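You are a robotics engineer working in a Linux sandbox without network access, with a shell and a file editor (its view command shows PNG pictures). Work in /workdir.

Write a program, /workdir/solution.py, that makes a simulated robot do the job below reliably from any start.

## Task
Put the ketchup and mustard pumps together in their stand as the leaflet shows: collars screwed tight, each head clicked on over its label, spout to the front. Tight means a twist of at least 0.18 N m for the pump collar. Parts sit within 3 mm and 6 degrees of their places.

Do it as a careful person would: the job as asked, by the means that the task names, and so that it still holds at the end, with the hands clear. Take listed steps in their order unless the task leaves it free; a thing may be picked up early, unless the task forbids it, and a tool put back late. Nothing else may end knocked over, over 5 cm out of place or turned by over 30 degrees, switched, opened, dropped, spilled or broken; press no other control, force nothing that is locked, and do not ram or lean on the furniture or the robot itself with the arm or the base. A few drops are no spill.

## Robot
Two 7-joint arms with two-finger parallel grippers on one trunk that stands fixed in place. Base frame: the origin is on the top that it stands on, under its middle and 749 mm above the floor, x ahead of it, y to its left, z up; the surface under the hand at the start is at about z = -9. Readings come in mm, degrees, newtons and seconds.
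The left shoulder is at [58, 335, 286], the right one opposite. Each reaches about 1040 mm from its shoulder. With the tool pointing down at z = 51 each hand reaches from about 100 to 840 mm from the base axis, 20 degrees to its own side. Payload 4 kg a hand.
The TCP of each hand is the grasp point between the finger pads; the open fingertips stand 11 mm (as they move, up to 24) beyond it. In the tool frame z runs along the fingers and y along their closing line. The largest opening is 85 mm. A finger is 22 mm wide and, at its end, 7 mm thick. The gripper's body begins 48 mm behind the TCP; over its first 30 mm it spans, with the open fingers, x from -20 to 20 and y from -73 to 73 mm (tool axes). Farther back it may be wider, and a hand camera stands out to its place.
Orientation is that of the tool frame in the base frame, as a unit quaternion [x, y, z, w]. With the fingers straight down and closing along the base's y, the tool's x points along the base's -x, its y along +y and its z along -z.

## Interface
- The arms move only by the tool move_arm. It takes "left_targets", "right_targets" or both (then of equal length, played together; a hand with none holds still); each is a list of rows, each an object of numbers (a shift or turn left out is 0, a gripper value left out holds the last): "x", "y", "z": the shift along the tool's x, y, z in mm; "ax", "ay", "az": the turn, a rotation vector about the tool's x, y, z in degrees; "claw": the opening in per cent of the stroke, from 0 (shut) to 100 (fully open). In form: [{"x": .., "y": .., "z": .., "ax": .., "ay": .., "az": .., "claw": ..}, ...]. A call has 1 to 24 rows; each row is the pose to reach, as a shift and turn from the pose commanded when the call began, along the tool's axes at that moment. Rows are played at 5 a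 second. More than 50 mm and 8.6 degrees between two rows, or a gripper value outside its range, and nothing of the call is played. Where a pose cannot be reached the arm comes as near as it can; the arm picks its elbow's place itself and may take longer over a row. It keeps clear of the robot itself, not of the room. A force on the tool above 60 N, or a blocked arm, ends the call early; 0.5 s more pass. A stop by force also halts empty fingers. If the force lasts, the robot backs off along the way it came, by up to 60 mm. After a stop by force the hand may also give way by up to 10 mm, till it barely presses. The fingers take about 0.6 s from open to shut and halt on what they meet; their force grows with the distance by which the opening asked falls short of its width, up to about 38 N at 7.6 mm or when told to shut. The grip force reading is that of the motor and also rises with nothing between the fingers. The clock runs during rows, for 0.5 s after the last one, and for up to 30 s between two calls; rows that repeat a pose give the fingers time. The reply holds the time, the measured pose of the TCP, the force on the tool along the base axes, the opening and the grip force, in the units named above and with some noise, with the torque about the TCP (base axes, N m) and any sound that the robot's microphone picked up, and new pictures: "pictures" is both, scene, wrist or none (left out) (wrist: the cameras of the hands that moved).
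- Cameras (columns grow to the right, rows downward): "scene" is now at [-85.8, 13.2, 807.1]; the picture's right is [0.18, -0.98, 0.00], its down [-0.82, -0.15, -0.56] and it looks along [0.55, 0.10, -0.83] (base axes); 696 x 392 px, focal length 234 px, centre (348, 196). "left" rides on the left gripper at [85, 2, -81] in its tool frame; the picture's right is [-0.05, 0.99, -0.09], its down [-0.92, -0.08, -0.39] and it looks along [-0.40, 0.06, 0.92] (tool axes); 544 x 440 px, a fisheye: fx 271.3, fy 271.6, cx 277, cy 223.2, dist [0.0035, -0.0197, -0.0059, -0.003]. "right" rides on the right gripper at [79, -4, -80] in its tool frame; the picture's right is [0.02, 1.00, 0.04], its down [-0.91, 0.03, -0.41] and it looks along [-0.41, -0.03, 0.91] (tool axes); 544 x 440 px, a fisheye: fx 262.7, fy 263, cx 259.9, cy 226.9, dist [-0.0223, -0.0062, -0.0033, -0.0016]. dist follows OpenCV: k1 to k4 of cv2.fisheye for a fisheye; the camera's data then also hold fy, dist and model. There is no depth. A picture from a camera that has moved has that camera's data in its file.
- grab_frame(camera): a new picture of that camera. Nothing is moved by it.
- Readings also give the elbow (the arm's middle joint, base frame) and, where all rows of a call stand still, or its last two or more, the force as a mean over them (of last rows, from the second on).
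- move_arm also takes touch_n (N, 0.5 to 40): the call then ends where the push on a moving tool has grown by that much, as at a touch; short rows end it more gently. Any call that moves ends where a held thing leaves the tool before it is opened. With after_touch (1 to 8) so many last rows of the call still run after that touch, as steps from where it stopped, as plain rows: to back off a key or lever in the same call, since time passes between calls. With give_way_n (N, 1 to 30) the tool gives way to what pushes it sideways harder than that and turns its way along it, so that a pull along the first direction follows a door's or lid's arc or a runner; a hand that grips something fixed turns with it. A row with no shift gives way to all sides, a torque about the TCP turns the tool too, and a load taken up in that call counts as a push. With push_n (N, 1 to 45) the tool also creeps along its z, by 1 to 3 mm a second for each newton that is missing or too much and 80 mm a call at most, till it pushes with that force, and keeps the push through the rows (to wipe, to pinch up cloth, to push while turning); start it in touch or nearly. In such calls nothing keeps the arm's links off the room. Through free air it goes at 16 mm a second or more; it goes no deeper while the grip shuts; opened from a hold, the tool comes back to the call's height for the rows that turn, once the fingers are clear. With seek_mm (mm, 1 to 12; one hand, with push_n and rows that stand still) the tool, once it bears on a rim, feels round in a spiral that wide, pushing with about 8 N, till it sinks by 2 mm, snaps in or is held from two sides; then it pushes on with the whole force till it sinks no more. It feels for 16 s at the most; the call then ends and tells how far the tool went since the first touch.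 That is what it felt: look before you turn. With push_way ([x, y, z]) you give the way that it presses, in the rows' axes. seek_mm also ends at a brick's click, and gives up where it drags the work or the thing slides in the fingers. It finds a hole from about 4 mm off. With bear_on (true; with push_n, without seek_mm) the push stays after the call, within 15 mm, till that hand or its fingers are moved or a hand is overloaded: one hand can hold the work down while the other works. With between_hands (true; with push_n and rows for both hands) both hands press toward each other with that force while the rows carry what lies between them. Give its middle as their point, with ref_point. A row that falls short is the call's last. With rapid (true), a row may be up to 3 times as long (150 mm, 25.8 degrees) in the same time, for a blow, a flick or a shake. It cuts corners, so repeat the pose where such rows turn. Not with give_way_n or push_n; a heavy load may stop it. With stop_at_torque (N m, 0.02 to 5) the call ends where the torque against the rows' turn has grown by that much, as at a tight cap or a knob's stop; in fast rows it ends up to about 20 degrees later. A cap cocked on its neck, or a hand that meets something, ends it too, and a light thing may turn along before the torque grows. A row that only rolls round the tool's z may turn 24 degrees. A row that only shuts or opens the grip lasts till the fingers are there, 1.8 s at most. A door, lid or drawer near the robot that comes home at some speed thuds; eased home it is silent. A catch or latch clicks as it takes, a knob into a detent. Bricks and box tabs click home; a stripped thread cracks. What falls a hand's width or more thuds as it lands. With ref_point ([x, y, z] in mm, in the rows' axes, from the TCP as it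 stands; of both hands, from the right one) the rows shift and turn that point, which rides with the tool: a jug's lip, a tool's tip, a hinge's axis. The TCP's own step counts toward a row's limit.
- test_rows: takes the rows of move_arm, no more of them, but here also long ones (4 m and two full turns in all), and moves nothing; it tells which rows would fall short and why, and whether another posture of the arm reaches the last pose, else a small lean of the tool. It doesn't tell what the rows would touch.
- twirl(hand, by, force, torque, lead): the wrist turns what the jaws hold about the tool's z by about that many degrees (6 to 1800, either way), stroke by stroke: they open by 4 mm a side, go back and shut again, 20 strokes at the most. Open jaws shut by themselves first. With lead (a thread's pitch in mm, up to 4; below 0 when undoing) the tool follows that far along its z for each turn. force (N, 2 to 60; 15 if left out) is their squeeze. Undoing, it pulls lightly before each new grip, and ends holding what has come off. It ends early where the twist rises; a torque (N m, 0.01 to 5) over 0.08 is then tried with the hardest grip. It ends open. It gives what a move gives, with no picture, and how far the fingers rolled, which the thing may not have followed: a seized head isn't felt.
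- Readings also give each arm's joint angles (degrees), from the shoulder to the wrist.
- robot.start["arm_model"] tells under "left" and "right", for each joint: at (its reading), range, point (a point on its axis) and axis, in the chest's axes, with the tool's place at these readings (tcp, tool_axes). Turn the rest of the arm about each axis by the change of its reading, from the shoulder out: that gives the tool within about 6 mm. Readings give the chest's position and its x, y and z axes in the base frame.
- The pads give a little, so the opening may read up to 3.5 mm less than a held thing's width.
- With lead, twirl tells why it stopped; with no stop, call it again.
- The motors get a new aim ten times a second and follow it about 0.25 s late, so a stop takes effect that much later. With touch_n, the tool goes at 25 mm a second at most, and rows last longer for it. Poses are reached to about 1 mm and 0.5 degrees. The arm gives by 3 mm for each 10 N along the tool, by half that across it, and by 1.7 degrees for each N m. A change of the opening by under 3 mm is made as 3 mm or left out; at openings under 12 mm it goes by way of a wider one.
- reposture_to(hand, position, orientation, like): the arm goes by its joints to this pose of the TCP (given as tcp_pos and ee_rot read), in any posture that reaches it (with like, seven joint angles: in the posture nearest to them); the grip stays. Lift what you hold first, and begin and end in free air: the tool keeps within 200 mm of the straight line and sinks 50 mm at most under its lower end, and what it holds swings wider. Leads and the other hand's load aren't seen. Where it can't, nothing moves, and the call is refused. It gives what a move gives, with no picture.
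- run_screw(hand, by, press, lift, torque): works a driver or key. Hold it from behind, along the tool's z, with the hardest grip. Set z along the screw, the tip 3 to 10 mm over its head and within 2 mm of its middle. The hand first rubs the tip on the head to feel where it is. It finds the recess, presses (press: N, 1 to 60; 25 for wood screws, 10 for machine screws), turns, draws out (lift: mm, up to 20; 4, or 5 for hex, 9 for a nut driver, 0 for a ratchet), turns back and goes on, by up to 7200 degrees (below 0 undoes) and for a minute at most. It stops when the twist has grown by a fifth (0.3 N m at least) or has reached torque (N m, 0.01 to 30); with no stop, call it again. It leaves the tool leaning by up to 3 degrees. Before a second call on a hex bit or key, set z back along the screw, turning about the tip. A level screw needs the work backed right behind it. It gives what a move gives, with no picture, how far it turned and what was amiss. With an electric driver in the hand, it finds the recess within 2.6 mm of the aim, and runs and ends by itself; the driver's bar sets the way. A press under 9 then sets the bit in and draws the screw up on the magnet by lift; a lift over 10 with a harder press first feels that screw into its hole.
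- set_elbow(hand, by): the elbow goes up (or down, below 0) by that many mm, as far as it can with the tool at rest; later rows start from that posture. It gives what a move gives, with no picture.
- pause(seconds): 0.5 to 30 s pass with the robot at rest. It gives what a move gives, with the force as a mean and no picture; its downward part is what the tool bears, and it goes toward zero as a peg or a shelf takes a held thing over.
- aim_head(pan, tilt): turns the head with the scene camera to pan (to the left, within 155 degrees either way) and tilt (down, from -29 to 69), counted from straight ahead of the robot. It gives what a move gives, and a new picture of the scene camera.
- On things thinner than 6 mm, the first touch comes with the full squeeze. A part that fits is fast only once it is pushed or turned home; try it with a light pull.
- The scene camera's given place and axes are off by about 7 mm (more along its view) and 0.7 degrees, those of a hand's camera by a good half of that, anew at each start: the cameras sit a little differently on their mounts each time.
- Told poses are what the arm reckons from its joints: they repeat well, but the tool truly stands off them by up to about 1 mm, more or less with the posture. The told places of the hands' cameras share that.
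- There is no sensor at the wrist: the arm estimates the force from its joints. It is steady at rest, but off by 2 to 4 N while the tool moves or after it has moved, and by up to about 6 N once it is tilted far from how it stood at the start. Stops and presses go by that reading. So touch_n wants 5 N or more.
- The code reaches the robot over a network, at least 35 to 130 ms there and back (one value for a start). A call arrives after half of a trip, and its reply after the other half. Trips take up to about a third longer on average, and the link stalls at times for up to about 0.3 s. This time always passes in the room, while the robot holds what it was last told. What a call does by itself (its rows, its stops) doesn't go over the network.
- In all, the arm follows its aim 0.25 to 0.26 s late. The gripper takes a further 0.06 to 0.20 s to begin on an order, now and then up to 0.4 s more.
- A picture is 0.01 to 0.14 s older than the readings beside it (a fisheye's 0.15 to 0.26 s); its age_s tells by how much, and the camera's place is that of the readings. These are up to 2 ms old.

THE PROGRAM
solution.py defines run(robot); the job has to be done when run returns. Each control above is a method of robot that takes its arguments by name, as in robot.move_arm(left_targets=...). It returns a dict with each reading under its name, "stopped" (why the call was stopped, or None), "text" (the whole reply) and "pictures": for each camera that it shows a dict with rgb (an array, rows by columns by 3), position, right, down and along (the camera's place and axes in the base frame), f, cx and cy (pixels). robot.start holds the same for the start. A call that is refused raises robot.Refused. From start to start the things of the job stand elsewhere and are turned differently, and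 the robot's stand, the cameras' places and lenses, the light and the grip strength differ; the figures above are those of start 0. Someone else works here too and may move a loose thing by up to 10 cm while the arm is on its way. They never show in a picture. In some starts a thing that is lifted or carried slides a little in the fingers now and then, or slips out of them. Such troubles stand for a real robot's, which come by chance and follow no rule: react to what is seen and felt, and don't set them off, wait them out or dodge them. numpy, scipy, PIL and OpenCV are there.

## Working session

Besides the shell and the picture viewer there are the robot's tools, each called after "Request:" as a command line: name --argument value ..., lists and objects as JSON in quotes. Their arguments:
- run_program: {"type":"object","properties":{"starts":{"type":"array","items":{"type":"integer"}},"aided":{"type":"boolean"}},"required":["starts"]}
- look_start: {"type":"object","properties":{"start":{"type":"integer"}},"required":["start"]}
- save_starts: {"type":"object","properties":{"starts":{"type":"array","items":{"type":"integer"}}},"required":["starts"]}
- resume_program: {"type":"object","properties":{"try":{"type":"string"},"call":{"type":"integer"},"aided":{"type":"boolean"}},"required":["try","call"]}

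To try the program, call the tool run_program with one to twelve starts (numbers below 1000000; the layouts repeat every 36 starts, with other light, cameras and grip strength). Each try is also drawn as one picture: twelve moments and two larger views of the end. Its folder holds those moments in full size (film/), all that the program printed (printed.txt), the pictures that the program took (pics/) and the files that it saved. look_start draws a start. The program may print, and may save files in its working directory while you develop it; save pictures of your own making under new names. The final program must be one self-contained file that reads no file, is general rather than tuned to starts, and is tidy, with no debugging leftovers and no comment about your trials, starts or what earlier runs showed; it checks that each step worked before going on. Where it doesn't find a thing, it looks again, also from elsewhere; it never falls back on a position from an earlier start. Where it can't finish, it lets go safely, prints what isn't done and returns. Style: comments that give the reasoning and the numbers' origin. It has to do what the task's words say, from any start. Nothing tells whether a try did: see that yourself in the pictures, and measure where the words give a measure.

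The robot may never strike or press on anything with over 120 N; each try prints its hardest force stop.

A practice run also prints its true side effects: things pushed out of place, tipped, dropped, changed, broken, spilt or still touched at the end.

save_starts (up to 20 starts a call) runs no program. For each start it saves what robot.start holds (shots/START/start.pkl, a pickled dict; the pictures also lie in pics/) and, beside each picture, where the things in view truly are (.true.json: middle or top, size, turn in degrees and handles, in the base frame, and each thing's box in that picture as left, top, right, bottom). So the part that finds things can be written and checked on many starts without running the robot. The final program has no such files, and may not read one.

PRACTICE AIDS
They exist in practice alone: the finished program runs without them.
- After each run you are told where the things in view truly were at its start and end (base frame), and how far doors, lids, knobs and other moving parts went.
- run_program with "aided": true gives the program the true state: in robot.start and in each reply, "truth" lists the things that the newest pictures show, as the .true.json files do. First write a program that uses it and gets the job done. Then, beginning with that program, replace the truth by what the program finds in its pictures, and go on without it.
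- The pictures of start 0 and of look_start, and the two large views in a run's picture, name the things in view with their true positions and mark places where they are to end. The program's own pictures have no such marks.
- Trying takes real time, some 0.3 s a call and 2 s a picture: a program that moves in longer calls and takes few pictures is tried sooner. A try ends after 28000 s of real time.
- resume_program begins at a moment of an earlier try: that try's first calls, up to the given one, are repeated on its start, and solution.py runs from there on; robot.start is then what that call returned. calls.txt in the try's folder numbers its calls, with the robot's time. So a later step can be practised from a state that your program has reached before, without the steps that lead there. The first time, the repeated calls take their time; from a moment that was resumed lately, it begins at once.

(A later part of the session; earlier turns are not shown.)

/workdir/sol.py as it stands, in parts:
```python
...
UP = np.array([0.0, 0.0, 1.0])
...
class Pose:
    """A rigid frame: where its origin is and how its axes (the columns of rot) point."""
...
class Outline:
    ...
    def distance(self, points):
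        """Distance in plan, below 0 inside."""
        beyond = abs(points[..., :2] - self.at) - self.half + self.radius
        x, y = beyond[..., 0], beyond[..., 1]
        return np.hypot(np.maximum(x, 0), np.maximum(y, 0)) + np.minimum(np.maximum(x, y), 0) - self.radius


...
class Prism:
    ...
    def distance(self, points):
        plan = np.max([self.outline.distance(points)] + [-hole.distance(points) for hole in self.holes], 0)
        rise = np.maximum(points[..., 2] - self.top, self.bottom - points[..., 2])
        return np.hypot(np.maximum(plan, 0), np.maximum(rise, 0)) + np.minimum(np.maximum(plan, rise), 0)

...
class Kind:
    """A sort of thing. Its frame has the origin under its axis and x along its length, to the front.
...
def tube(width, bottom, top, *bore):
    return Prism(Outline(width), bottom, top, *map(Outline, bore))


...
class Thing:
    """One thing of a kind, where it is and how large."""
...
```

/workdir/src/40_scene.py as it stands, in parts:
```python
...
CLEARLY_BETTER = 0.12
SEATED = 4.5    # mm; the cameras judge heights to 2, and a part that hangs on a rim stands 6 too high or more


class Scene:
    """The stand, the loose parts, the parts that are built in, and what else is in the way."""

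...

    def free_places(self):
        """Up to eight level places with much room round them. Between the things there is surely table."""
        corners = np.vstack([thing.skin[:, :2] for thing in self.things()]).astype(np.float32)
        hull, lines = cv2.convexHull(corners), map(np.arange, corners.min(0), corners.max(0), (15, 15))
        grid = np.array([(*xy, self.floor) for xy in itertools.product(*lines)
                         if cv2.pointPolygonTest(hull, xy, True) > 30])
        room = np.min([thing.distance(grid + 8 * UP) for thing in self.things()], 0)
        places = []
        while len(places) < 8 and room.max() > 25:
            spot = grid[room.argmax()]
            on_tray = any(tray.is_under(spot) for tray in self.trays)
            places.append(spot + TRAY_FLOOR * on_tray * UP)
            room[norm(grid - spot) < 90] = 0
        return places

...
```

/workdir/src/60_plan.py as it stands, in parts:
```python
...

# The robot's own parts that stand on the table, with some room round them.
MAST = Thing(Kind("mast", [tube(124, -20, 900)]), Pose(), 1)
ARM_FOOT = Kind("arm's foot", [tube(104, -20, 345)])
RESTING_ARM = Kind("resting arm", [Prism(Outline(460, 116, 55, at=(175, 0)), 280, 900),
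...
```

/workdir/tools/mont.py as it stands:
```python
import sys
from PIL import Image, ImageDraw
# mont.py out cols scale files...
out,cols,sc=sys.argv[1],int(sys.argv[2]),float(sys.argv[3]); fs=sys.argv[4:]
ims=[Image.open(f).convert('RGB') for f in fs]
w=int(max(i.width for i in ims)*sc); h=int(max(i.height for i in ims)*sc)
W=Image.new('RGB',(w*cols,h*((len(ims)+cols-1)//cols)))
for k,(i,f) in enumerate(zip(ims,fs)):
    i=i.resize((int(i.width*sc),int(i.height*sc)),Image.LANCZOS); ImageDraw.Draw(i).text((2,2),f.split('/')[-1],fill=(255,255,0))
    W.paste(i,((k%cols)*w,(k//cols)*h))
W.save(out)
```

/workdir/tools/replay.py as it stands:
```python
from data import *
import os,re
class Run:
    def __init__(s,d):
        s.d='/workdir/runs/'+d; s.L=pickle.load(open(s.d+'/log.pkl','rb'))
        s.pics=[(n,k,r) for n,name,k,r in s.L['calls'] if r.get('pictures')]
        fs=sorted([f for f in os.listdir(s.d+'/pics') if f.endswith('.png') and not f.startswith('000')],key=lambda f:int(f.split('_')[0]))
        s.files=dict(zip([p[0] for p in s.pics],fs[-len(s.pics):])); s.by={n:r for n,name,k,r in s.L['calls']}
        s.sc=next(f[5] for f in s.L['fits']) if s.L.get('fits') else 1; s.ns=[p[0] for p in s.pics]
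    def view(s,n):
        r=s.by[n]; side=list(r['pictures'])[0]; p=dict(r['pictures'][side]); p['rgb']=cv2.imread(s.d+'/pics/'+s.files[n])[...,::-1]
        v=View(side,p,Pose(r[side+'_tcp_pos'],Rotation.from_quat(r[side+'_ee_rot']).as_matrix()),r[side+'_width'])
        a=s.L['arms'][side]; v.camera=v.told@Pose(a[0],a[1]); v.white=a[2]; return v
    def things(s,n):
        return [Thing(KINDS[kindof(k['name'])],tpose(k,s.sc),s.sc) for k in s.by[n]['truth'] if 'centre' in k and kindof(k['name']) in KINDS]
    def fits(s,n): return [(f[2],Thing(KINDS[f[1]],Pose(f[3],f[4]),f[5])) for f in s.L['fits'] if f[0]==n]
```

```bash
cd /workdir && cat tools/crops.py; for s in 180 182 207; do echo "== $s"; grep -E "credible .*head|truth|TRUE" runs/028_start$s/log.txt | cut -c1-220 | head -8; ls runs/028_start$s; done; sed -n '/^209 /,/^225 /p' runs/028_start207/log.txt | cut -c1-200 | head -40
```

```text
# crops.py run:n:kind ... : crop round the fitted thing (overlay) or the true thing
import sys; sys.path.insert(0,'/workdir/tools')
from replay import *
ims=[]; Rs={}
for a in sys.argv[1:]:
    d,n,kind=a.split(':'); n=int(n); R=Rs.setdefault(d,Run(d)); F=[t for l,t in R.fits(n) if kind in t.kind.name]
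    if F: ims.append(overlay(F[-1],R.view(n),size=330,R=70)); continue
    got=[]
    for m in R.ns:
        if m>=n:
            for k in R.by[m]['truth']:
                if kind in k['name'] and 'centre' in k and k['tilt']>20 and 'tray' not in k['name']:
                    side=list(R.by[m]['pictures'])[0]; got.append((norm(np.array(R.by[m]['pictures'][side]['position'])-k['centre']),m,k))
        if m>n+110: break
    c=0
    for dist,m,k in sorted(got,key=lambda g:g[0]):
        v=R.view(m); p=v.pixels(np.array(k['centre'],float))
        if v.shows(p,12) and c<2:
            c+=1; kk=330/(2*int(70*270/dist)); print(a,m,k['centre'],k['tilt'])
            ims.append(cv2.warpAffine(v.rgb,np.array([[kk,0,165-kk*p[0]],[0,kk,165-kk*p[1]]]),(330,330),flags=cv2.INTER_CUBIC))
save(ims,4)
== 180
    credible mustard head [(([271., 311., 12.]), 2, (1.11)), (([ 749., -259., 12.]), 2, (0.51)), (([268., 314., 15.]), 58, (0.87)), (([271., 308., 16.]), 72, (0.54)), (([333., 357., 12.]), 70, (0.52)), (([269., 314., 18.
    credible ketchup head [(([ 749., -259., 12.]), 2, (1.13)), (([ 747., -255., 17.]), 67, (0.74)), (([ 751., -262., 17.]), 56, (0.91)), (([ 748., -256., 17.]), 87, (0.78)), (([ 751., -263., 19.]), 89, (0.74)), (([ 750.,
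    credible ketchup head []
    credible ketchup head [(([ 735., -217., 4.]), 2, (0.86)), (([ 735., -214., 7.]), 60, (0.82)), (([ 806., -233., 7.]), 70, (0.51)), (([ 735., -223., 7.]), 65, (0.76)), (([ 735., -216., 9.]), 85, (0.72)), (([ 807., -232
calls.txt
film
film.png
log.pkl
log.txt
pics
printed.txt
solution.py
== 182
    credible mustard head [(([552., 591., 4.]), 2, (0.86)), (([550., 588., 13.]), 67, (0.57)), (([553., 594., 8.]), 59, (0.56)), (([551., 591., 14.]), 178, (0.74))]
    credible ketchup head [(([ 554., -178., 15.]), 2, (1.01)), (([ 554., -174., 18.]), 56, (0.77)), (([ 553., -182., 18.]), 57, (0.69)), (([ 554., -175., 19.]), 87, (0.57)), (([ 554., -181., 22.]), 92, (0.61)), (([ 555.,
    credible ketchup head []
    credible ketchup head [(([ 543., -203., 11.]), 2, (0.74)), (([ 544., -198., 14.]), 70, (0.94)), (([ 640., -206., 13.]), 66, (0.53)), (([ 543., -206., 14.]), 59, (0.6)), (([ 544., -197., 14.]), 76, (0.88)), (([ 547., 
    credible ketchup head [(([ 543., -203., 11.]), 2, (0.74)), (([ 543., -200., 11.]), 18, (0.64)), (([ 544., -198., 14.]), 70, (0.94)), (([ 640., -206., 13.]), 66, (0.53)), (([ 543., -206., 14.]), 59, (0.6)), (([ 544., 
    credible ketchup head []
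    credible ketchup head [(([ 544., -203., 10.]), 2, (0.74)), (([ 544., -198., 13.]), 70, (0.89)), (([ 544., -207., 14.]), 57, (0.62)), (([ 544., -198., 13.]), 75, (0.87)), (([ 545., -204., 18.]), 90, (0.52)), (([ 544.,
    credible ketchup head [(([ 544., -203., 10.]), 2, (0.74)), (([ 543., -201., 9.]), 16, (0.63)), (([ 544., -198., 13.]), 70, (0.89)), (([ 544., -207., 14.]), 57, (0.62)), (([ 544., -207., 12.]), 48, (0.53)), (([ 544., 
calls.txt
film
film.png
log.pkl
log.txt
pics
printed.txt
solution.py
== 207
    credible mustard head [(([601., 481., 13.]), 2, (0.95)), (([ 482., -295., 4.]), 3, (0.55)), (([601., 485., 17.]), 61, (0.64)), (([601., 477., 16.]), 59, (0.68)), (([601., 485., 19.]), 84, (0.61)), (([601., 478., 18.]
    credible ketchup head [(([ 482., -296., 4.]), 3, (1.26)), (([ 484., -299., 7.]), 52, (0.9)), (([ 481., -292., 7.]), 57, (0.76)), (([ 481., -299., 12.]), 91, (0.59)), (([ 481., -293., 7.]), 98, (0.72)), (([ 482., -295
    credible ketchup head []
    credible ketchup head [(([ 452., -274., -3.]), 2, (1.0)), (([ 453., -276., 2.]), 69, (0.68)), (([ 450., -272., 3.]), 61, (0.79)), (([ 411., -334., 1.]), 69, (0.53)), (([ 454., -276., 6.]), 91, (0.7)), (([ 396., -323.
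    credible ketchup head []
    credible ketchup head [(([339., 356., -4.]), 2, (0.74)), (([345., 357., 9.]), 66, (0.55)), (([340., 352., 5.]), 57, (0.85)), (([345., 355., 5.]), 94, (0.52)), (([341., 354., 8.]), 92, (0.98)), (([340., 356., 9.]), 17
    credible ketchup head []
    credible ketchup head []
calls.txt
film
film.png
log.pkl
log.txt
pics
printed.txt
solution.py
209 326.8 l move 3  [700.8, 118.8, 152.5] w 27.6 F [0.7, -0.3, 1.1] 
    PUT ASIDE ketchup head [703.3 125.3 6.8] tilt 66 lean 25
210 332.1 l move 24 {'touch_n': 8} [701.6, 119.7, 33.5] w 27.6 F [0.1, -0.1, -0.1] 
211 335.4 l move 14 {'touch_n': 8} [701.5, 118.6, 21.8] w 27.6 F [-0.4, 0.4, 0.3] {'stopped': 'row 13 (left hand): F changed by as much as was asked; the commanded p', 'stopped in row 13 (left hand)':
212 336.7 l move 2  [701.6, 118.6, 22.2] w 41.2 F [1.7, 0.7, 1.9] {'heard': 'thud'}
214 339.4 l move 10  [702.1, 118.4, 314.5] w 41.2 F [0.3, -0.2, -0.9] 
216 341.4 l move 7  [527.5, 103.4, 315.4] w 85.1 F [-1.2, -1.1, 1.3] 
217 342.1 l move 1 {'pictures': 'wrist'} [527.6, 103.5, 315.1] w 85.1 F [-0.9, -0.9, 0.8] 
219 344.0 l move 6  [574.6, 247.0, 315.0] w 85.1 F [-0.6, -0.5, -0.4] 
220 344.7 l move 1 {'pictures': 'wrist'} [574.4, 246.3, 315.3] w 85.1 F [-0.7, -0.6, -0.5] 
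222 346.9 l move 6  [725.4, 243.2, 314.9] w 85.1 F [-1.1, -1.0, 0.0] 
223 347.7 l move 1 {'pictures': 'wrist'} [725.2, 242.9, 314.3] w 85.1 F [-0.7, -0.4, 0.1] 
225 350.1 l move 8  [652.3, 17.4, 315.3] w 85.1 F [-0.5, -0.2, 0.7] 
```

```bash
cd /workdir && cat dev/log.py; cat src/25_things.py
```

```text
import pickle,time,traceback
np.set_printoptions(suppress=True,precision=1,linewidth=250)
_F=None; _S=dict(truth=[],n=0,calls=[],job=None,pic=0)
def note(*a):
    if _F: print('   ',' '.join(' '.join(map(str,a)).replace('array','').replace('np.float64','').split()),file=_F,flush=True)
def compare(label,th):
    c=th.outer([37.5*(th.kind in HEADS),0,th.kind.height/2]); key=th.kind.name.split()
    T=[t for t in _S['truth'] or [] if t['name'].endswith(key[-1]) and key[0] in t['name'] and 'centre' in t]; s=''
    if T:
        t=min(T,key=lambda t:norm(c-t['centre'])); s='err %s yaw %.1f tilt %.1f/%s'%(c-t['centre'],wrap(th.pose.yaw-t['yaw']+90,180)*(th.kind.symmetry>0),th.pose.tilt,t['tilt'])
    note(th.kind.name,label,s); _S.setdefault('fits',[]).append((_S['pic'],th.kind.name,label,th.pose.pos,th.pose.rot,th.scale))
class _Spy:
    def __init__(s,r): s._r=r; s.start=r.start; s.Refused=r.Refused
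    def __getattr__(s,name):
        def f(**k):
            r=getattr(s._r,name)(**k); _S['n']+=1
            if name=='test_rows':
                if 'short' in r['text']: note(r['text'])
                return r
            side=k.get('hand') or ('left' if 'left_targets' in k else 'right')
            if r.get('pictures'): _S['truth']=r.get('truth'); _S['pic']=_S['n']
            _S['calls'].append((_S['n'],name,k,{a:({c:{x:y for x,y in p.items() if x!='rgb'} for c,p in b.items()} if a=='pictures' else b) for a,b in r.items()}))
            ex={a:b for a,b in r.items() if b is not None and "joints allow" not in a and not a.startswith(('left_','right_','chest','head pan','text','truth','pictures')) and a!='t'}
            print(_S['n'],r['t'],side[0],name[:4],len(k.get(side+'_targets',[])),{a:b for a,b in k.items() if 'targets' not in a and a not in('hand','position','like','orientation','push_way')} or '',r[side+'_tcp_pos'],'w',r[side+'_width'],'F',r[side+'_ft_force'],str({a:str(b).replace("stopped in ","").replace("the force on the tool","F")[:70] for a,b in ex.items()}) if ex else '',file=_F,flush=True)
            return r
        return f
_run=run; _init=Job.__init__
def _keep(self,robot): _init(self,robot); _S['job']=self
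Job.__init__=_keep
def run(robot):
    global _F
    _F=open('log.txt','w')
    try: _run(_Spy(robot))
    except Exception as e: traceback.print_exc(file=_F); print('EXC',repr(e)[:200])
    finally:
        j=_S.pop('job'); _S['arms']={a.side:(a.camera_error.pos,a.camera_error.rot,a.white) for a in j.arms}; _F.flush()
        pickle.dump(_S,open('log.pkl','wb'))
# ---------------------------------------------------------------- the things of the job

class Kind:
    """A sort of thing. Its frame has the origin under its axis and x along its length, to the front.

    distinct: the share of its edges that pictures usually show; mirroring steel shows fewest.
    cuts: the heights at which its cross-section is looked for.
    symmetry: the turn after which it looks the same, 0 for a round thing.
    bulk: prisms that take up room but are not drawn.
    """

    def __init__(self, name, prisms, tone=None, distinct=1, cuts=(), symmetry=0, wires=(), bulk=()):
        self.name, self.prisms, self.tone, self.distinct = name, prisms, tone, distinct
        self.cuts, self.symmetry = cuts, symmetry
        self.drawn, self.solids = [*prisms, *wires], [*prisms, *bulk]
        self.height = max(prism.top for prism in prisms)
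        self.skin = np.vstack([solid.rims for solid in self.solids])
        self.radius = norm(self.skin[:, :2]).max()


def tube(width, bottom, top, *bore):
    return Prism(Outline(width), bottom, top, *map(Outline, bore))


def pump_head(name, tone):
    return Kind(name, [tube(23.5, 0, 12), tube(35, 12, 25.5), tube(31, 25.5, 27.5)], tone, 0.45, [20], 360,
                wires=[Wire([(18, 0, 19), (76, 0, 19), (88, 0, 6)], 10)],
                bulk=[Prism(Outline(36, 10, at=(33, 0)), 12, 23), Prism(Outline(48, 10, 4, at=(69, 0)), 3, 23)])


# Sizes as the hand cameras measure them. One factor for all of them is measured at the stand and the jars.
BAYS = [Outline(120, 59.2, 2, at=(0, side * 49.2)) for side in (1, -1)]
STAND = Kind("stand", [Prism(Outline(141.5, 195), 0, 57), Prism(Outline(137, 190.5), 57, 59, *BAYS)],
             STEEL, 0.6, [58], 180)
JAR = Kind("jar", [Prism(Outline(118, 57, 5), 2.4, 98, Outline(112, 51, 2))], WHITE, 0.6, [97], 180)
LID = Kind("lid", [Prism(Outline(119.8, 58.8), 6.2, 9.2), tube(36.2, 9.8, 25.7, 27.8)], DARK, 0.55, [8, 25], 180,
           bulk=[Prism(Outline(110, 49), 0, 6)])
BARREL = Kind("barrel", [tube(25.5, 1, 108), tube(33, 108, 120, 21.8)], STEEL, 0.4, [119])
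SPRING = Kind("spring", [tube(17.3, 0.5, 58.5)], COILS, 0.4, [25, 40, 55])
COIL_PITCH = 7.5    # mm from one of its eight turns to the next
PLUNGER = Kind("plunger", [tube(19.8, 1, 11.8), tube(12, 11.8, 85), tube(9.3, 85, 95.7)], WHITE, 0.5, [35, 55, 75, 94])
COLLAR = Kind("collar", [tube(45, 1, 25.8, 12.5)], DARK, 0.55, [25])
MUSTARD_HEAD, KETCHUP_HEAD = HEADS = pump_head("mustard head", YELLOW), pump_head("ketchup head", RED)
TRAY = Kind("tray", [Prism(Outline(274, 215, 10), 1, 8, Outline(265, 206, 6))], TEAL, 0.5, [7], 180)
TRAY_FLOOR = 4      # mm over the table
SOCKETS = {part: Kind("tray socket", [tube(bore + 6, 0, height, bore)], TEAL, 0.55, [height - 0.5])
           for part, bore, height in ((BARREL, 28, 24.5), (PLUNGER, 22.5, 14), (SPRING, 20.5, 14))}

# How many there are of each part, the most striking first: what is found no longer misleads the search for the rest.
PARTS = {JAR: 2, LID: 2, COLLAR: 2, BARREL: 2, MUSTARD_HEAD: 1, KETCHUP_HEAD: 1, PLUNGER: 2, SPRING: 2}


def lying(height, pitch=0.0, roll=0.0):
    return Pose(height * UP, about_y(pitch) @ about_x(roll))


# The ways in which a part can rest on a level top, upright first. An upright head is taken halfway
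# between two cases: it nods by 1 degree, and by 4 where a tray's peg lifts it 6 mm. On its side
# it lies on its hub's edge or on its rim alone.
RESTS = {JAR: [Pose(), lying(28.5, roll=90), lying(59, -90)],
         LID: [Pose()],
         BARREL: [Pose(), lying(12.7, -88)],
         SPRING: [Pose(), lying(9, -90)],
         PLUNGER: [Pose(), lying(10.6, -93)],
         COLLAR: [Pose(), lying(22.5, -90)],
         **dict.fromkeys(HEADS, [lying(4, 2.5), lying(11, 5.5, 66), lying(11, 5.5, -66),
                                 lying(17.5, 8, 90), lying(17.5, 8, -90), lying(28.3, 3, 180)])}

# The leaflet's steps. Heights are those over the table, measured on a built pump.
Step = collections.namedtuple("Step", [
    "kinds",
    "base",     # what the part is centred on
    "home",     # where its foot ends; for a collar, before it is screwed down
    "slack",    # how far over that it may first bear: a jar on its bay's walls, a head on its catch
    "entry",    # where its foot can first meet what is built already
    "ledge",    # what the fingertips have to stay above
    "width",    # how thick the part is where it is gripped
    "depth",    # how far below its top the fingertips go
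])
STEPS = [Step([JAR], STAND, 6, 9, 59, 59, 57, 28),
         Step([LID], JAR, 98, 3, 104, 107, 36, 13.5),
         Step([BARREL], LID, 15, 4, 123.5, 123.5, 33, 13),
         Step([SPRING], BARREL, 20, 4, 135, 135, 18, 14),
         Step([PLUNGER], BARREL, 79, 6, 135, 135, 12, 30),
         Step([COLLAR], PLUNGER, 119, 3, 175, 107, 45, 17),
         Step(HEADS, PLUNGER, 165, 7.5, 175, 139, 35, 18)]
STEP_OF = {kind: step for step in STEPS for kind in step.kinds}


class Thing:
    """One thing of a kind, where it is and how large."""

    def __init__(self, kind, pose, scale):
        self.kind, self.pose, self.scale = kind, pose, scale

    def at(self, pose):
        return Thing(self.kind, pose, self.scale)

    def outer(self, points):
        return self.pose.outer(self.scale * np.asarray(points))

    def inner(self, points):
        return self.pose.inner(points) / self.scale

    @property
    def middle(self):
        return self.outer(UP * self.kind.height / 2)

    @property
    def skin(self):
        return self.outer(self.kind.skin)

    @property
    def fallen(self):
        return self.pose.tilt > 45

    @property
    def ribbed(self):
        """A fallen spring shows no rims, and its flanks are ragged: it is known by its stripes."""
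        return self.kind is SPRING and self.fallen

    @property
    def turning(self):
        """Whether it is free to be turned about x, y and z: what stands level stays so."""
        if self.pose.tilt > 3:
            return np.array([not self.fallen or self.kind.symmetry > 0, 1, 1], float)
        return np.array([0, 0, self.kind.symmetry > 0], float)

    @property
    def extent(self):
        return self.scale * np.hypot(self.kind.radius, self.kind.height / 2)

    def distance(self, points):
        local = self.inner(points)
        return self.scale * np.min([solid.distance(local) for solid in self.kind.solids], 0)

    def is_under(self, point):
        return self.kind.prisms[0].outline.distance(self.inner(point)) < 0

    def hides(self, eye, points, prisms):
        return np.any([prism.hides(self.inner(eye), self.inner(points)) for prism in prisms], 0)

    def edges(self, eye, others):
        """Points on the edges that show from eye, their directions and the way into the material."""
        found = [np.stack(np.broadcast_arrays(*edge))
                 for shape in self.kind.drawn for edge in shape.edges(self.inner(eye))]
        points, tangents, inward = np.concatenate(found, 1)
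        points, sight = self.outer(points), unit(self.middle - eye)
        shown = ~self.hides(eye, points, self.kind.prisms)
        for other in others:
            if norm(np.cross(other.middle - eye, sight)) < self.extent + other.extent:
                shown &= ~other.hides(eye, points, other.kind.solids)
        self.group = np.concatenate([[k] * e.shape[1] for k, e in enumerate(found)])[shown]  # DEBUG
        return points[shown], tangents[shown] @ self.pose.rot.T, inward[shown] @ self.pose.rot.T


def move_together(things, pose):
    """Puts the first of the things at a pose, and takes the others along."""
    move = pose @ things[0].pose.inverse()
    for thing in things:
        thing.pose = move @ thing.pose
```

```bash
cd /workdir && ls runs/028_start207/pics | sed -n 1,200p | tr '\n' ' ' | cut -c1-1500; cat tools/replay.py
```

```text
000_left.json 000_left.png 000_right.json 000_right.png 000_scene.json 000_scene.png 015_left.json 015_left.png 018_left.json 018_left.png 022_left.json 022_left.png 025_left.json 025_left.png 029_left.json 029_left.png 032_left.json 032_left.png 036_left.json 036_left.png 039_left.json 039_left.png 043_left.json 043_left.png 046_left.json 046_left.png 050_left.json 050_left.png 053_left.json 053_left.png 057_left.json 057_left.png 067_right.json 067_right.png 070_right.json 070_right.png 074_right.json 074_right.png 077_right.json 077_right.png 081_right.json 081_right.png 084_right.json 084_right.png 088_right.json 088_right.png 091_right.json 091_right.png 095_right.json 095_right.png 098_right.json 098_right.png 102_right.json 102_right.png 105_right.json 105_right.png 109_right.json 109_right.png 115_right.json 115_right.png 118_right.json 118_right.png 142_right.json 142_right.png 145_right.json 145_right.png 148_right.json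 148_right.png 151_right.json 151_right.png 157_right.json 157_right.png 160_right.json 160_right.png 190_left.json 190_left.png 193_left.json 193_left.png 196_left.json 196_left.png 200_left.json 200_left.png 206_right.json 206_right.png 209_right.json 209_right.png 212_right.json 212_right.png 215_right.json 215_right.png 223_left.json 223_left.png 226_left.json 226_left.png 249_left.json 249_left.png 252_left.json 252_left.png 255_left.json 255_left.png 258_left.json 258_left.png 262_left.json 262_left.png 265_left.json 265_left.png 268_left.json 2
from data import *
import os,re
class Run:
    def __init__(s,d):
        s.d='/workdir/runs/'+d; s.L=pickle.load(open(s.d+'/log.pkl','rb'))
        s.pics=[(n,k,r) for n,name,k,r in s.L['calls'] if r.get('pictures')]
        fs=sorted([f for f in os.listdir(s.d+'/pics') if f.endswith('.png') and not f.startswith('000')],key=lambda f:int(f.split('_')[0]))
        s.files=dict(zip([p[0] for p in s.pics],fs[-len(s.pics):])); s.by={n:r for n,name,k,r in s.L['calls']}
        s.sc=next(f[5] for f in s.L['fits']) if s.L.get('fits') else 1; s.ns=[p[0] for p in s.pics]
    def view(s,n):
        r=s.by[n]; side=list(r['pictures'])[0]; p=dict(r['pictures'][side]); p['rgb']=cv2.imread(s.d+'/pics/'+s.files[n])[...,::-1]
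        v=View(side,p,Pose(r[side+'_tcp_pos'],Rotation.from_quat(r[side+'_ee_rot']).as_matrix()),r[side+'_width'])
        a=s.L['arms'][side]; v.camera=v.told@Pose(a[0],a[1]); v.white=a[2]; return v
    def things(s,n):
        return [Thing(KINDS[kindof(k['name'])],tpose(k,s.sc),s.sc) for k in s.by[n]['truth'] if 'centre' in k and kindof(k['name']) in KINDS]
    def fits(s,n): return [(f[2],Thing(KINDS[f[1]],Pose(f[3],f[4]),f[5])) for f in s.L['fits'] if f[0]==n]
```

View /workdir/runs/028_start207/film.png

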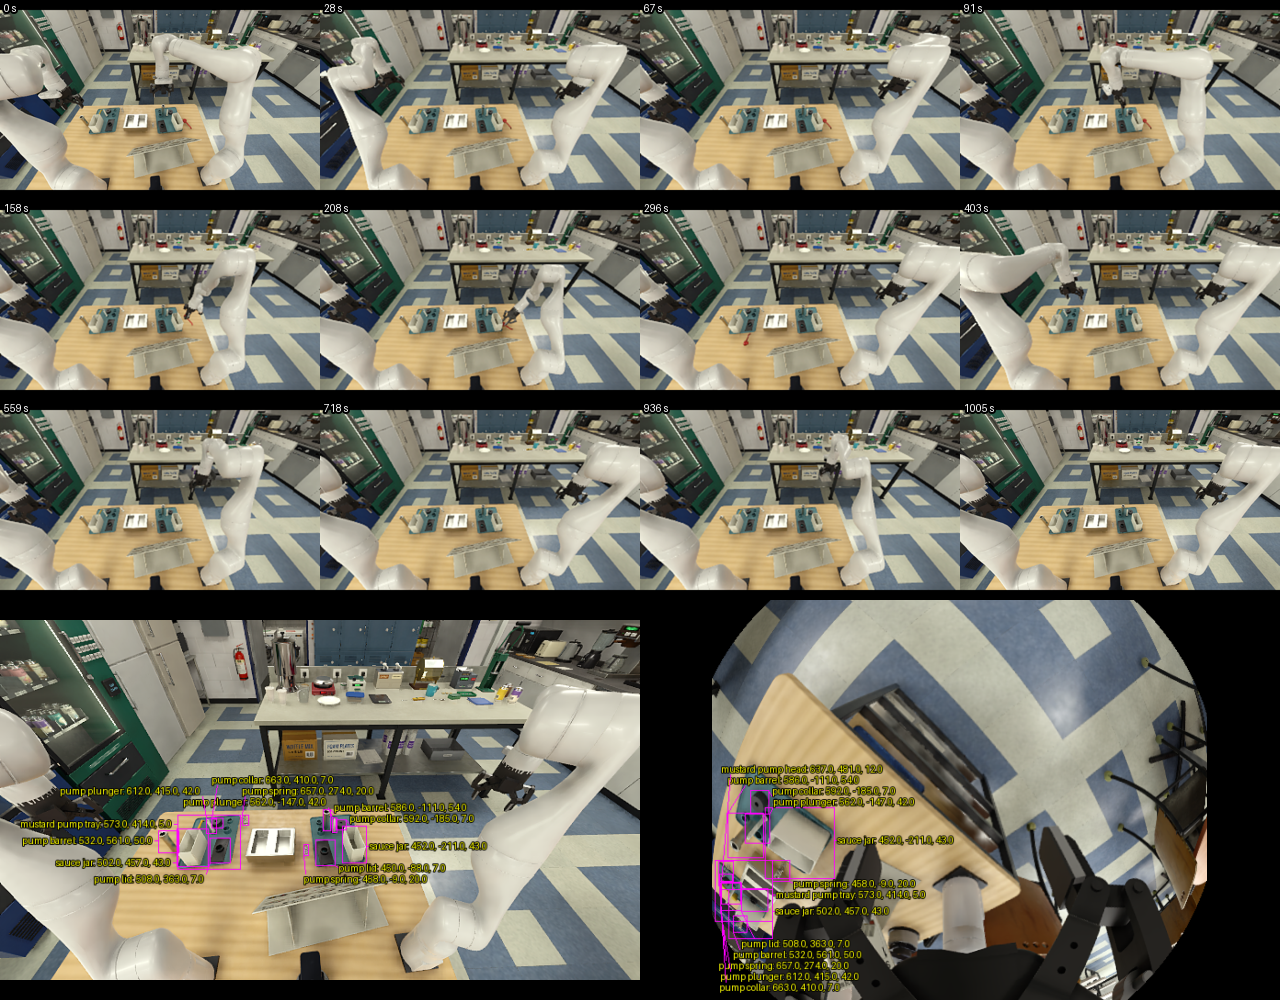

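```bash
cd /workdir && python3 tools/mont.py m.png 3 0.62 $(for s in 0 1 2 3 4 5 6 7 8 9 10 11; do ls shots/$s/pics/*scene.png | head -1; done) && cat src/50_arm.py
```

```text
# ---------------------------------------------------------------- arms

SPAN = (256, 729)   # shoulder to wrist: the elbow's stops allow 243 to 735
JOINT_LIMITS = np.array([170, 120, 170, 145, 165, 112, 165])    # the told ranges, less a reserve
SAFE_HEIGHT = 315   # TCP height at which an empty hand clears all on the table; the leaflet is tallest, 270
REST_AZIMUTH = 42   # outward, where a resting arm leaves the table to the other one


class Arm:
    """One arm with its hand and camera: its latest readings and its ways of moving."""

    def __init__(self, robot, side):
        self.robot, self.side = robot, side
        self.sign = 1 if side == "left" else -1
        model = robot.start["arm_model"][side]
        joints = np.array(model["point"])
        self.shoulder = joints[1] + robot.start["chest position"]
        self.upper, self.fore = norm(joints[3] - joints[1]), norm(joints[5] - joints[3])
        self.hand = norm(model["tcp"] - joints[5])
        self.camera_error, self.white = Pose(), None
        self.heard = ""     # the sounds during this arm's moves, until someone clears them
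        self._read(robot.start)

    def _read(self, reply):
        side = self.side
        self.tool = Pose(reply[side + "_tcp_pos"], Rotation.from_quat(reply[side + "_ee_rot"]).as_matrix())
        self.opening = reply[side + "_width"]
        self.joints = np.array(reply[side + "_joint angles"])
        self.heard += str(reply.get("heard") or "")
        return reply

    # Reckoning

    def wrist(self, pose):
        """The wrist's middle, seen from the shoulder."""
        return pose.pos - self.hand * pose.rot[:, 2] - self.shoulder

    def posture(self, pose):
        """The joint angles for a pose within the span, with the elbow straight above the line to the wrist."""
        wrist, a, b = self.wrist(pose), self.upper, self.fore
        span = np.clip(norm(wrist), a - b + 1, a + b - 1)
        elbow = 180 - np.degrees(np.arccos((a * a + b * b - span * span) / (2 * a * b)))
        lift = np.degrees(np.arccos(unit(wrist)[2]) - np.arccos((a * a + span * span - b * b) / (2 * a * span)))
        rest = (about_z(heading(wrist)) @ about_y(lift + elbow)).T @ pose.rot
        twist, roll = heading(rest[:, 2]), heading([rest[2, 0], -rest[2, 1]])
        bend = np.degrees(np.arccos(np.clip(rest[2, 2], -1, 1)))
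        return np.array([-self.sign * heading(wrist), lift, 0, elbow, self.sign * twist, bend, self.sign * roll])

    def links(self, pose):
        """Points along the middle of the arm, from behind the hand to near the shoulder."""
        wrist = self.wrist(pose)
        elbow = about_z(heading(wrist)) @ about_y(self.posture(pose)[1]) @ UP * self.upper
        return self.shoulder + spread_along([wrist + 130 * pose.rot[:, 2], wrist, elbow, elbow / 3], 30)[0]

    def reaches(self, path):
        """Whether all poses of a path are in reach, with no joint at its stop or flipping over between two."""
        if not all(SPAN[0] <= norm(self.wrist(pose)) <= SPAN[1] for pose in path):
            return False
        postures = np.array([self.posture(pose) for pose in path])
        return (abs(postures) < JOINT_LIMITS).all() and (abs(np.diff(postures, axis=0)) < 60).all()

    def eased(self, pose):
        """The pose, tipped about the TCP just enough (30 degrees at most) to bring it into reach. For free air."""
        for _ in range(30):
            wrist = self.wrist(pose)
            excess = norm(wrist) - np.clip(norm(wrist), *SPAN) or max(self.posture(pose)[5] + 1 - JOINT_LIMITS[5], 0)
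            if not excess:
                break
            pose = Pose(pose.pos, turn(np.sign(excess) * unit(np.cross(wrist, UP))) @ pose.rot)
        return pose

    def polar(self, azimuth, radius, z, rot):
        """A pose counted round the shoulder; rot is for an azimuth of 0."""
        return Pose(self.shoulder * [1, 1, 0], about_z(azimuth)) @ Pose([radius, 0, z], rot)

    def arc(self, start, end):
        """A path that swings round the shoulder: it neither folds the arm up nor winds the wrist past its stop."""
        ends = []
        for pose in (start, end):
            out = (pose.pos - self.shoulder)[:2]
            ends.append([heading(out), norm(out), pose.pos[2], wrap(pose.yaw - heading(out)),
                         *turn_vector(hand_down(pose.yaw).T @ pose.rot)])
        count = 2 + int(max(norm(end.pos - start.pos) / 35, abs(ends[1][3] - ends[0][3]) / 15))
        return [self.eased(self.polar(azimuth, radius, z, hand_down(roll) @ turn(tip)))
                for azimuth, radius, z, roll, *tip in np.linspace(*ends, count)]

    # Moving

    def _rows(self, poses, opening=None):
        """The rows count from the measured pose, not the commanded one, which takes out any sag."""
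        rows = []
        for pose in poses:
            step = self.tool.inverse() @ pose
            row = dict(zip(("x", "y", "z", "ax", "ay", "az"), np.r_[step.pos, turn_vector(step.rot)].round(3).tolist()))
            rows.append(row if opening is None else {**row, "claw": float(np.clip(100 * opening / STROKE, 0, 100))})
        return {self.side + "_targets": rows}

    def play(self, poses, opening=None, **options):
        return self._read(self.robot.move_arm(**self._rows(poses, opening), **options))

    def follow(self, path, step=42, opening=None):
        """Go along a path through free air, at most step mm a row, starting and stopping softly."""
        path = [self.tool, *path]
        # The way is counted in rows. One may turn by 8.6 degrees, and a call has 24, two of them for the soft ends.
        run = np.cumsum([0] + [max(norm(b.pos - a.pos) / step, a.angle_to(b) / 7.8, 1e-6)
                               for a, b in zip(path, path[1:])])
        calls = int(np.ceil(run[-1] / 22))
        count = int(np.ceil(run[-1] / calls)) + 2
        speed = np.minimum(np.minimum(np.arange(1, count + 1), np.arange(count, 0, -1)), 3)
        for call in range(calls):
            shares = (call + np.cumsum(speed) / speed.sum()) / calls
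            marks = np.interp(shares * run[-1], run, np.arange(len(path))) - 1e-9
            poses = [path[int(mark)].toward(path[int(mark) + 1], mark % 1) for mark in marks]
            if "fall short" in self.robot.test_rows(**self._rows(poses))["text"]:
                raise Trouble(f"the {self.side} arm can't go that way")
            reply = self.play(poses, opening)
            if reply["stopped"] or norm(self.tool.pos - poses[-1].pos) > 15:
                raise Trouble(f"the {self.side} arm did not get through: {reply['stopped'] or 'it fell short'}")

    def plumb(self, goal, step=30):
        """Go up or down to a pose, on the upright line through it."""
        heights = np.linspace(self.tool.pos[2], goal.pos[2], 2 + int(abs(goal.pos[2] - self.tool.pos[2]) / 20))
        self.follow([self.eased(goal.at_height(z)) for z in heights], step)

    def feel(self, goal, step, force=8):
        """Go straight to a pose, step mm a row, unless something is touched first. Tells whether it was."""
        start = self.tool
        count = int(max(norm(goal.pos - start.pos) / step, start.angle_to(goal) / 4)) + 1
        for shares in np.array_split(np.arange(1, count + 1) / count, (count + 23) // 24):
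            if self.play([start.toward(goal, share) for share in shares], touch_n=force)["stopped"]:
                return True
        return False

    def is_held_up(self, goal, step):
        """As feel; but the force reading wanders by some newtons, so a touch counts only when it comes twice."""
        return self.feel(goal, step) and self.feel(goal, 1.5)

    def press(self, forces):
        """From touch, presses down, harder each time, till something snaps or slides. Gives the height reached.

        Under load the arm gives outward, by 3 mm at 45 N, so each push aims anew at where it began.
        """
        start, drifts = self.tool, []

        def push(force, aside=(0, 0, 0)):
            drifts.append(self.tool.pos - start.pos)
            self.play([start.shifted(aside).at_height(self.tool.pos[2])] * 8,
                      push_n=force, push_way=(-UP @ self.tool.rot).tolist())

        for force in forces:
            push(force)
            if "snap" in self.heard:
                push(force)     # the snap may have come in the last moment
                break
            if start.pos[2] - self.tool.pos[2] > 8:     # a catch takes within 6 mm
                break
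        lowest = self.tool.pos[2]
        # A push stays after its call and would throw the next rows off. As it eases, the arm springs back inward.
        push(4, sum(drifts) + self.tool.pos - start.pos)
        return lowest

    def twirl(self, **options):
        return self._read(self.robot.twirl(hand=self.side, **options))

    def set_opening(self, opening):
        self.play([self.tool] * 2, opening)

    @property
    def twisted(self):
        """Rows near the arm's own foot turn its first and third joint against each other, and the elbow sinks aside."""
        return abs(self.joints[2]) > 45

    def rise(self):
        """Up to where an empty hand clears everything. From an awkward posture the arm goes on by its joints."""
        awkward = self.twisted or self.tool.lean > 35
        height = SAFE_HEIGHT + 50 * awkward     # on such a way the hand may sink by 50 mm
        if self.tool.pos[2] < height - 5:
            self.plumb(self.tool.at_height(height), 40)
        if awkward:
            out = (self.tool.pos - self.shoulder)[:2]
            goal = self.eased(self.polar(heading(out), min(norm(out), 600), self.tool.pos[2], hand_down(0)))
            try:
                self._read(self.robot.reposture_to(hand=self.side, position=goal.pos.tolist(),
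                                                   orientation=Rotation.from_matrix(goal.rot).as_quat().tolist(),
                                                   like=self.posture(goal).tolist()))
            except self.robot.Refused:
                self.follow(self.arc(self.tool, goal))

    def rest(self):
        goal = self.polar(self.sign * REST_AZIMUTH, 420, 330, hand_down(0))
        if norm(self.tool.pos - goal.pos) > 20 or self.tool.angle_to(goal) > 20:
            self.rise()
            self.follow(self.arc(self.tool, goal))

    def look(self):
        """A picture at rest: the row that stands still outlasts the picture's age."""
        picture = self.play([self.tool], pictures="wrist")["pictures"][self.side]
        return self.corrected(View(self.side, picture, self.tool, self.opening))

    def corrected(self, view):
        view.camera, view.white = view.told @ self.camera_error, self.white
        return view
```

View /workdir/m.png

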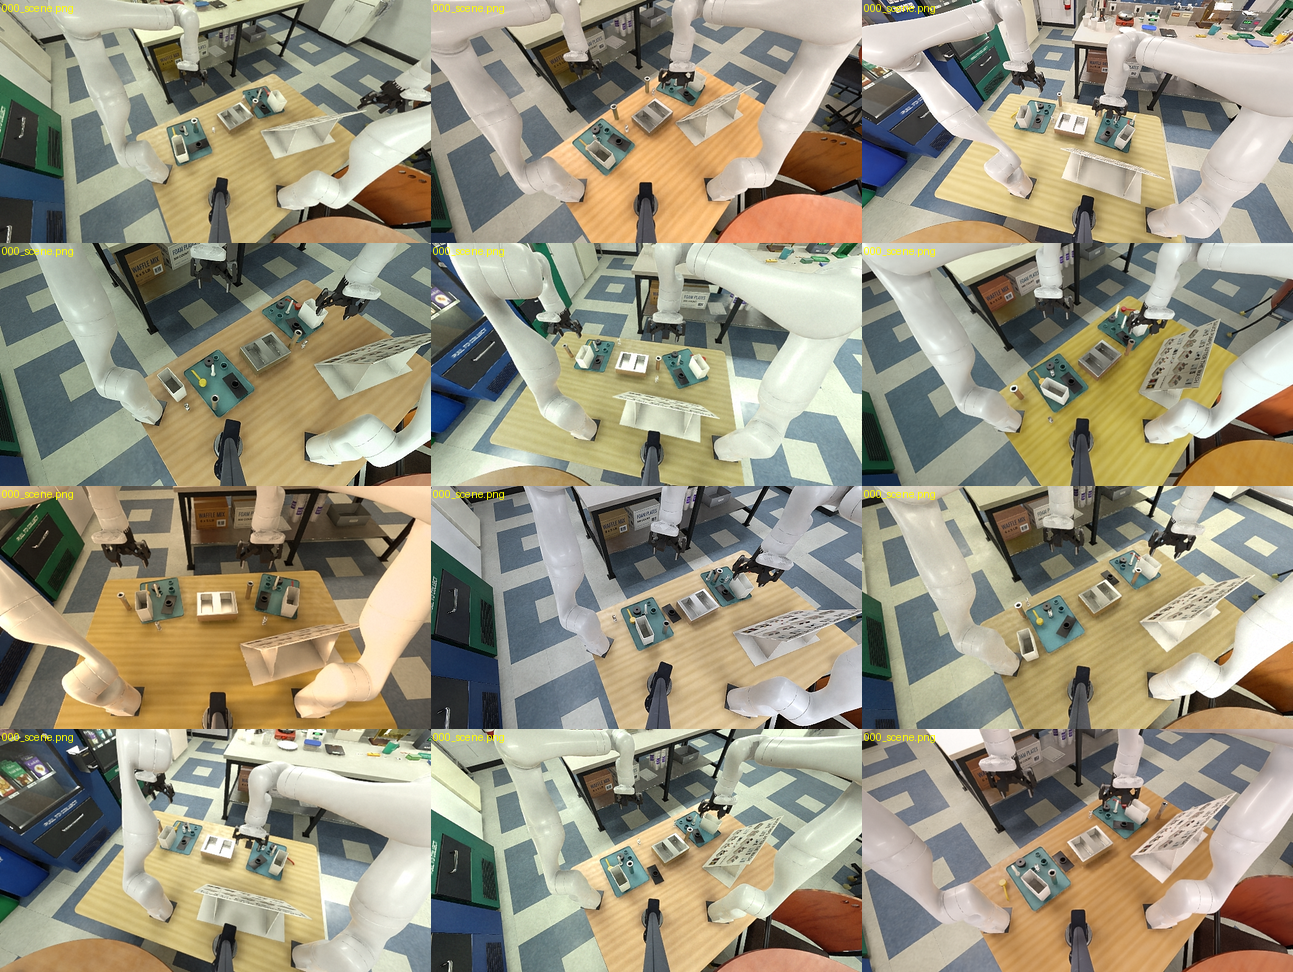

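```bash
cd /workdir && cat tools/ed.py && python3 - <<'E'
import sys; sys.path.insert(0,'tools')
from ed import *
s=open('src/40_scene.py').read()
a=s.index('    def free_places(self):'); b=s.index('        places = []\n        while len(places) < 8')
new='''    def free_places(self):
        """Up to eight level places with much room round them.

        Between the things and the robot's mast there is surely table, but its edge may be right behind them.
        So that counts as 55 mm nearer, which is half the longest part.
        """
        things = [MAST, *self.things()]
        corners = np.vstack([thing.pose.pos if thing in self.leaflet else thing.skin for thing in things])[:, :2]
        hull = cv2.convexHull(corners.astype(np.float32))
        spots = list(itertools.product(*map(np.arange, corners.min(0), corners.max(0), (15, 15))))
        grid = np.array([(*xy, self.floor) for xy in spots])
        inside = [cv2.pointPolygonTest(hull, xy, True) - 55 for xy in spots]
        room = np.min([inside] + [thing.distance(grid + 8 * UP) for thing in things], 0)
'''
s=s[:a]+new+s[b:]
s=s.replace('''stands 6 too high or more

''','''stands 6 too high or more

MAST = Thing(Kind("mast", [tube(124, -20, 900)]), Pose(), 1)    # which carries the robot's head; with some room round it

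''',1)
open('src/40_scene.py','w').write(s)
p=open('src/60_plan.py').read()
p=p.replace('''# The robot's own parts that stand on the table, with some room round them.
MAST = Thing(Kind("mast", [tube(124, -20, 900)]), Pose(), 1)
''','''# The robot's arms as things in the way, with some room round them.
''')
open('src/60_plan.py','w').write(p)
E
tools/build.sh && cat tools/plantest.py | head -60
```

```text
def sub(f,a,b):
    p='/workdir/src/'+f if '/' not in f else '/workdir/'+f; t=open(p).read()
    assert t.count(a)==1,(f,t.count(a),a[:60]); open(p,'w').write(t.replace(a,b))
def between(f,a,b,new):
    p='/workdir/src/'+f; t=open(p).read(); assert t.count(a)==1,(f,t.count(a),a); i=t.index(a); j=t.index(b,i+1) if b else len(t)
    open(p,'w').write(t[:i]+new+t[j:])
import sys; sys.path.insert(0,'/workdir/tools')
from data import *
from tab import truth
from multiprocessing import Pool
cv2.setNumThreads(1)
def setup(s):
    tt={(k['name'],tuple(k['centre'])):k for k in truth(s)}
    for f in glob.glob('runs/*/survey.pkl'):
        if int(f.split('start')[1].split('/')[0])%36==s: tt.update({(k['name'],tuple(k['centre'])):k for k in pickle.load(open(f,'rb'))['truth']}); break
    tt=list(tt.values()); sc=np.mean([k['size'][2]/120 for k in tt if 'barrel' in k['name']])
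    T=[Thing(KINDS[kindof(k['name'])],tpose(k,sc),sc) for k in tt if kindof(k['name']) in KINDS]
    class R: start=pickle.load(open(f'shots/{s}/start.pkl','rb'))
    J=Job(R); S=J.scene; S.loose=[t for t in T if t.kind is not STAND]
    if len(S.loose)==len(T): return None
    S.stand=[t for t in T if t.kind is STAND][0]; S.bays=dict(zip(HEADS,BAYS)); S.pumps={h:[] for h in HEADS}
    for t in tt:
        if 'tray' in t['name']:
            S.trays.append(Thing(TRAY,Pose(t['centre'],about_z(t['yaw']-90)).at_height(S.floor),sc))
            for k,q in zip(SOCKETS.values(),((39.5,64,4),(39.5,0,4),(100,64,4))): S.sockets.append(Thing(k,Pose(tpose(t,sc).outer(sc*np.array(q)*[1,1 if 'ketc' in t['name'] else -1,1])),sc))
        if 'leaflet' in t['name']:
            F=Pose(t['centre'],about_z(t['yaw']-90)).at_height(S.floor); S.find_leaflet(F.outer([(t['size'][1]/2-z/2,y,z) for y in np.linspace(-175,175,20) for z in range(30,200,20)]))
    return J
def attempt(J,part):
    S=J.scene; out=''; keep=list(S.loose)
    for hop in range(4):
        pl=J.plans([part])
        if pl: out+='%.0f'%min(p.cost for p in pl); break
        sh=[p for P in J.planners.values() if (p:=P.best_shift(part,[],60))]
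        if not sh: out+='NOGRIP'; break
        p=min(sh,key=lambda p:p.cost); J.arm=p.arm; S.loose.remove(part); held=part.at(p.grip.tool.inverse())
        opts=list(J.planner.put_downs(held,p.grip))
        if not opts: out+='NOPUT'; break
        part=J.handiest(opts)[0][0]; S.loose.append(part); out+="s%.0f(%.0f,%d)>"%(p.cost,part.pose.tilt,sum(o[0].pose.tilt<part.pose.tilt+1 for o in opts))
    S.loose[:]=keep; return out
def one(s):
    J=setup(s)
    if not J: return f'{s} no stand'
    S=J.scene; out=f'{s}:'; t0=time.time(); rng=np.random.default_rng(s+SEED); worst=0
    for step in STEPS:
        for n in range(2):
            try: best=J.choose()
            except Trouble as e: return out+' '+str(e)
            part=best.part; S.loose.remove(part)
            if best.cost>3: out+=f' [{part.kind.name[:4]} c{best.cost:.0f}]'
            if any(k in part.kind.name for k in KS):
                for _ in range(100):
                    rest=RESTS[part.kind][int(sys.argv[3]) if sys.argv[3:] else 1+rng.integers(len(RESTS[part.kind])-1)]; yaw=rng.uniform(0,360)
                    f=S.resting(part.kind,rest,Pose([*(part.pose.pos[:2]+rng.normal(size=2)*25),S.floor],about_z(yaw)))
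                    if any(TRAY.prisms[0].outline.distance(t.inner(f.middle))<0 for t in S.trays): f.pose=f.pose.shifted(4*UP)
                    sk=np.vstack([f.skin,f.outer(np.linspace(0,f.kind.height,12)[:,None]*UP)])
                    if all(o.distance(sk).min()>0 and f.distance(o.skin).min()>0 for o in S.things(*S.trays)): break
                S.loose.append(f); t1=time.time(); out+=f' {part.kind.name.split()[-1][:2]}{RESTS[part.kind].index(rest)}:'+attempt(J,f); S.loose.remove(f); worst=max(worst,time.time()-t1)
            S.pumps[best.bay].append(part.at(S.seat(part.kind,best.bay)))
    return out+' %.0fs worst %.0f'%(time.time()-t0,worst)
if __name__=='__main__':
    KS=sys.argv[1].split(','); SEED=int(sys.argv[2]) if sys.argv[2:] else 0
    with Pool(2) as p:
        for o in p.imap(one,range(20)): print(o,flush=True)
```

```bash
cd /workdir && python3 tools/crops.py 028_start180:112:ketchup 028_start182:113:ketchup 028_start180:160:ketchup 028_start182:160:ketchup | head
```

```text
028_start180:112:ketchup 137 [772.0, -221.0, 8.0] 138
028_start180:112:ketchup 225 [772.0, -221.0, 8.0] 138
028_start182:113:ketchup 209 [582.0, -199.0, 13.0] 64
028_start182:113:ketchup 121 [582.0, -199.0, 13.0] 64
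028_start180:160:ketchup 225 [772.0, -221.0, 8.0] 138
028_start180:160:ketchup 270 [772.0, -221.0, 8.0] 138
028_start182:160:ketchup 209 [582.0, -199.0, 13.0] 64
028_start182:160:ketchup 233 [582.0, -199.0, 13.0] 64
```

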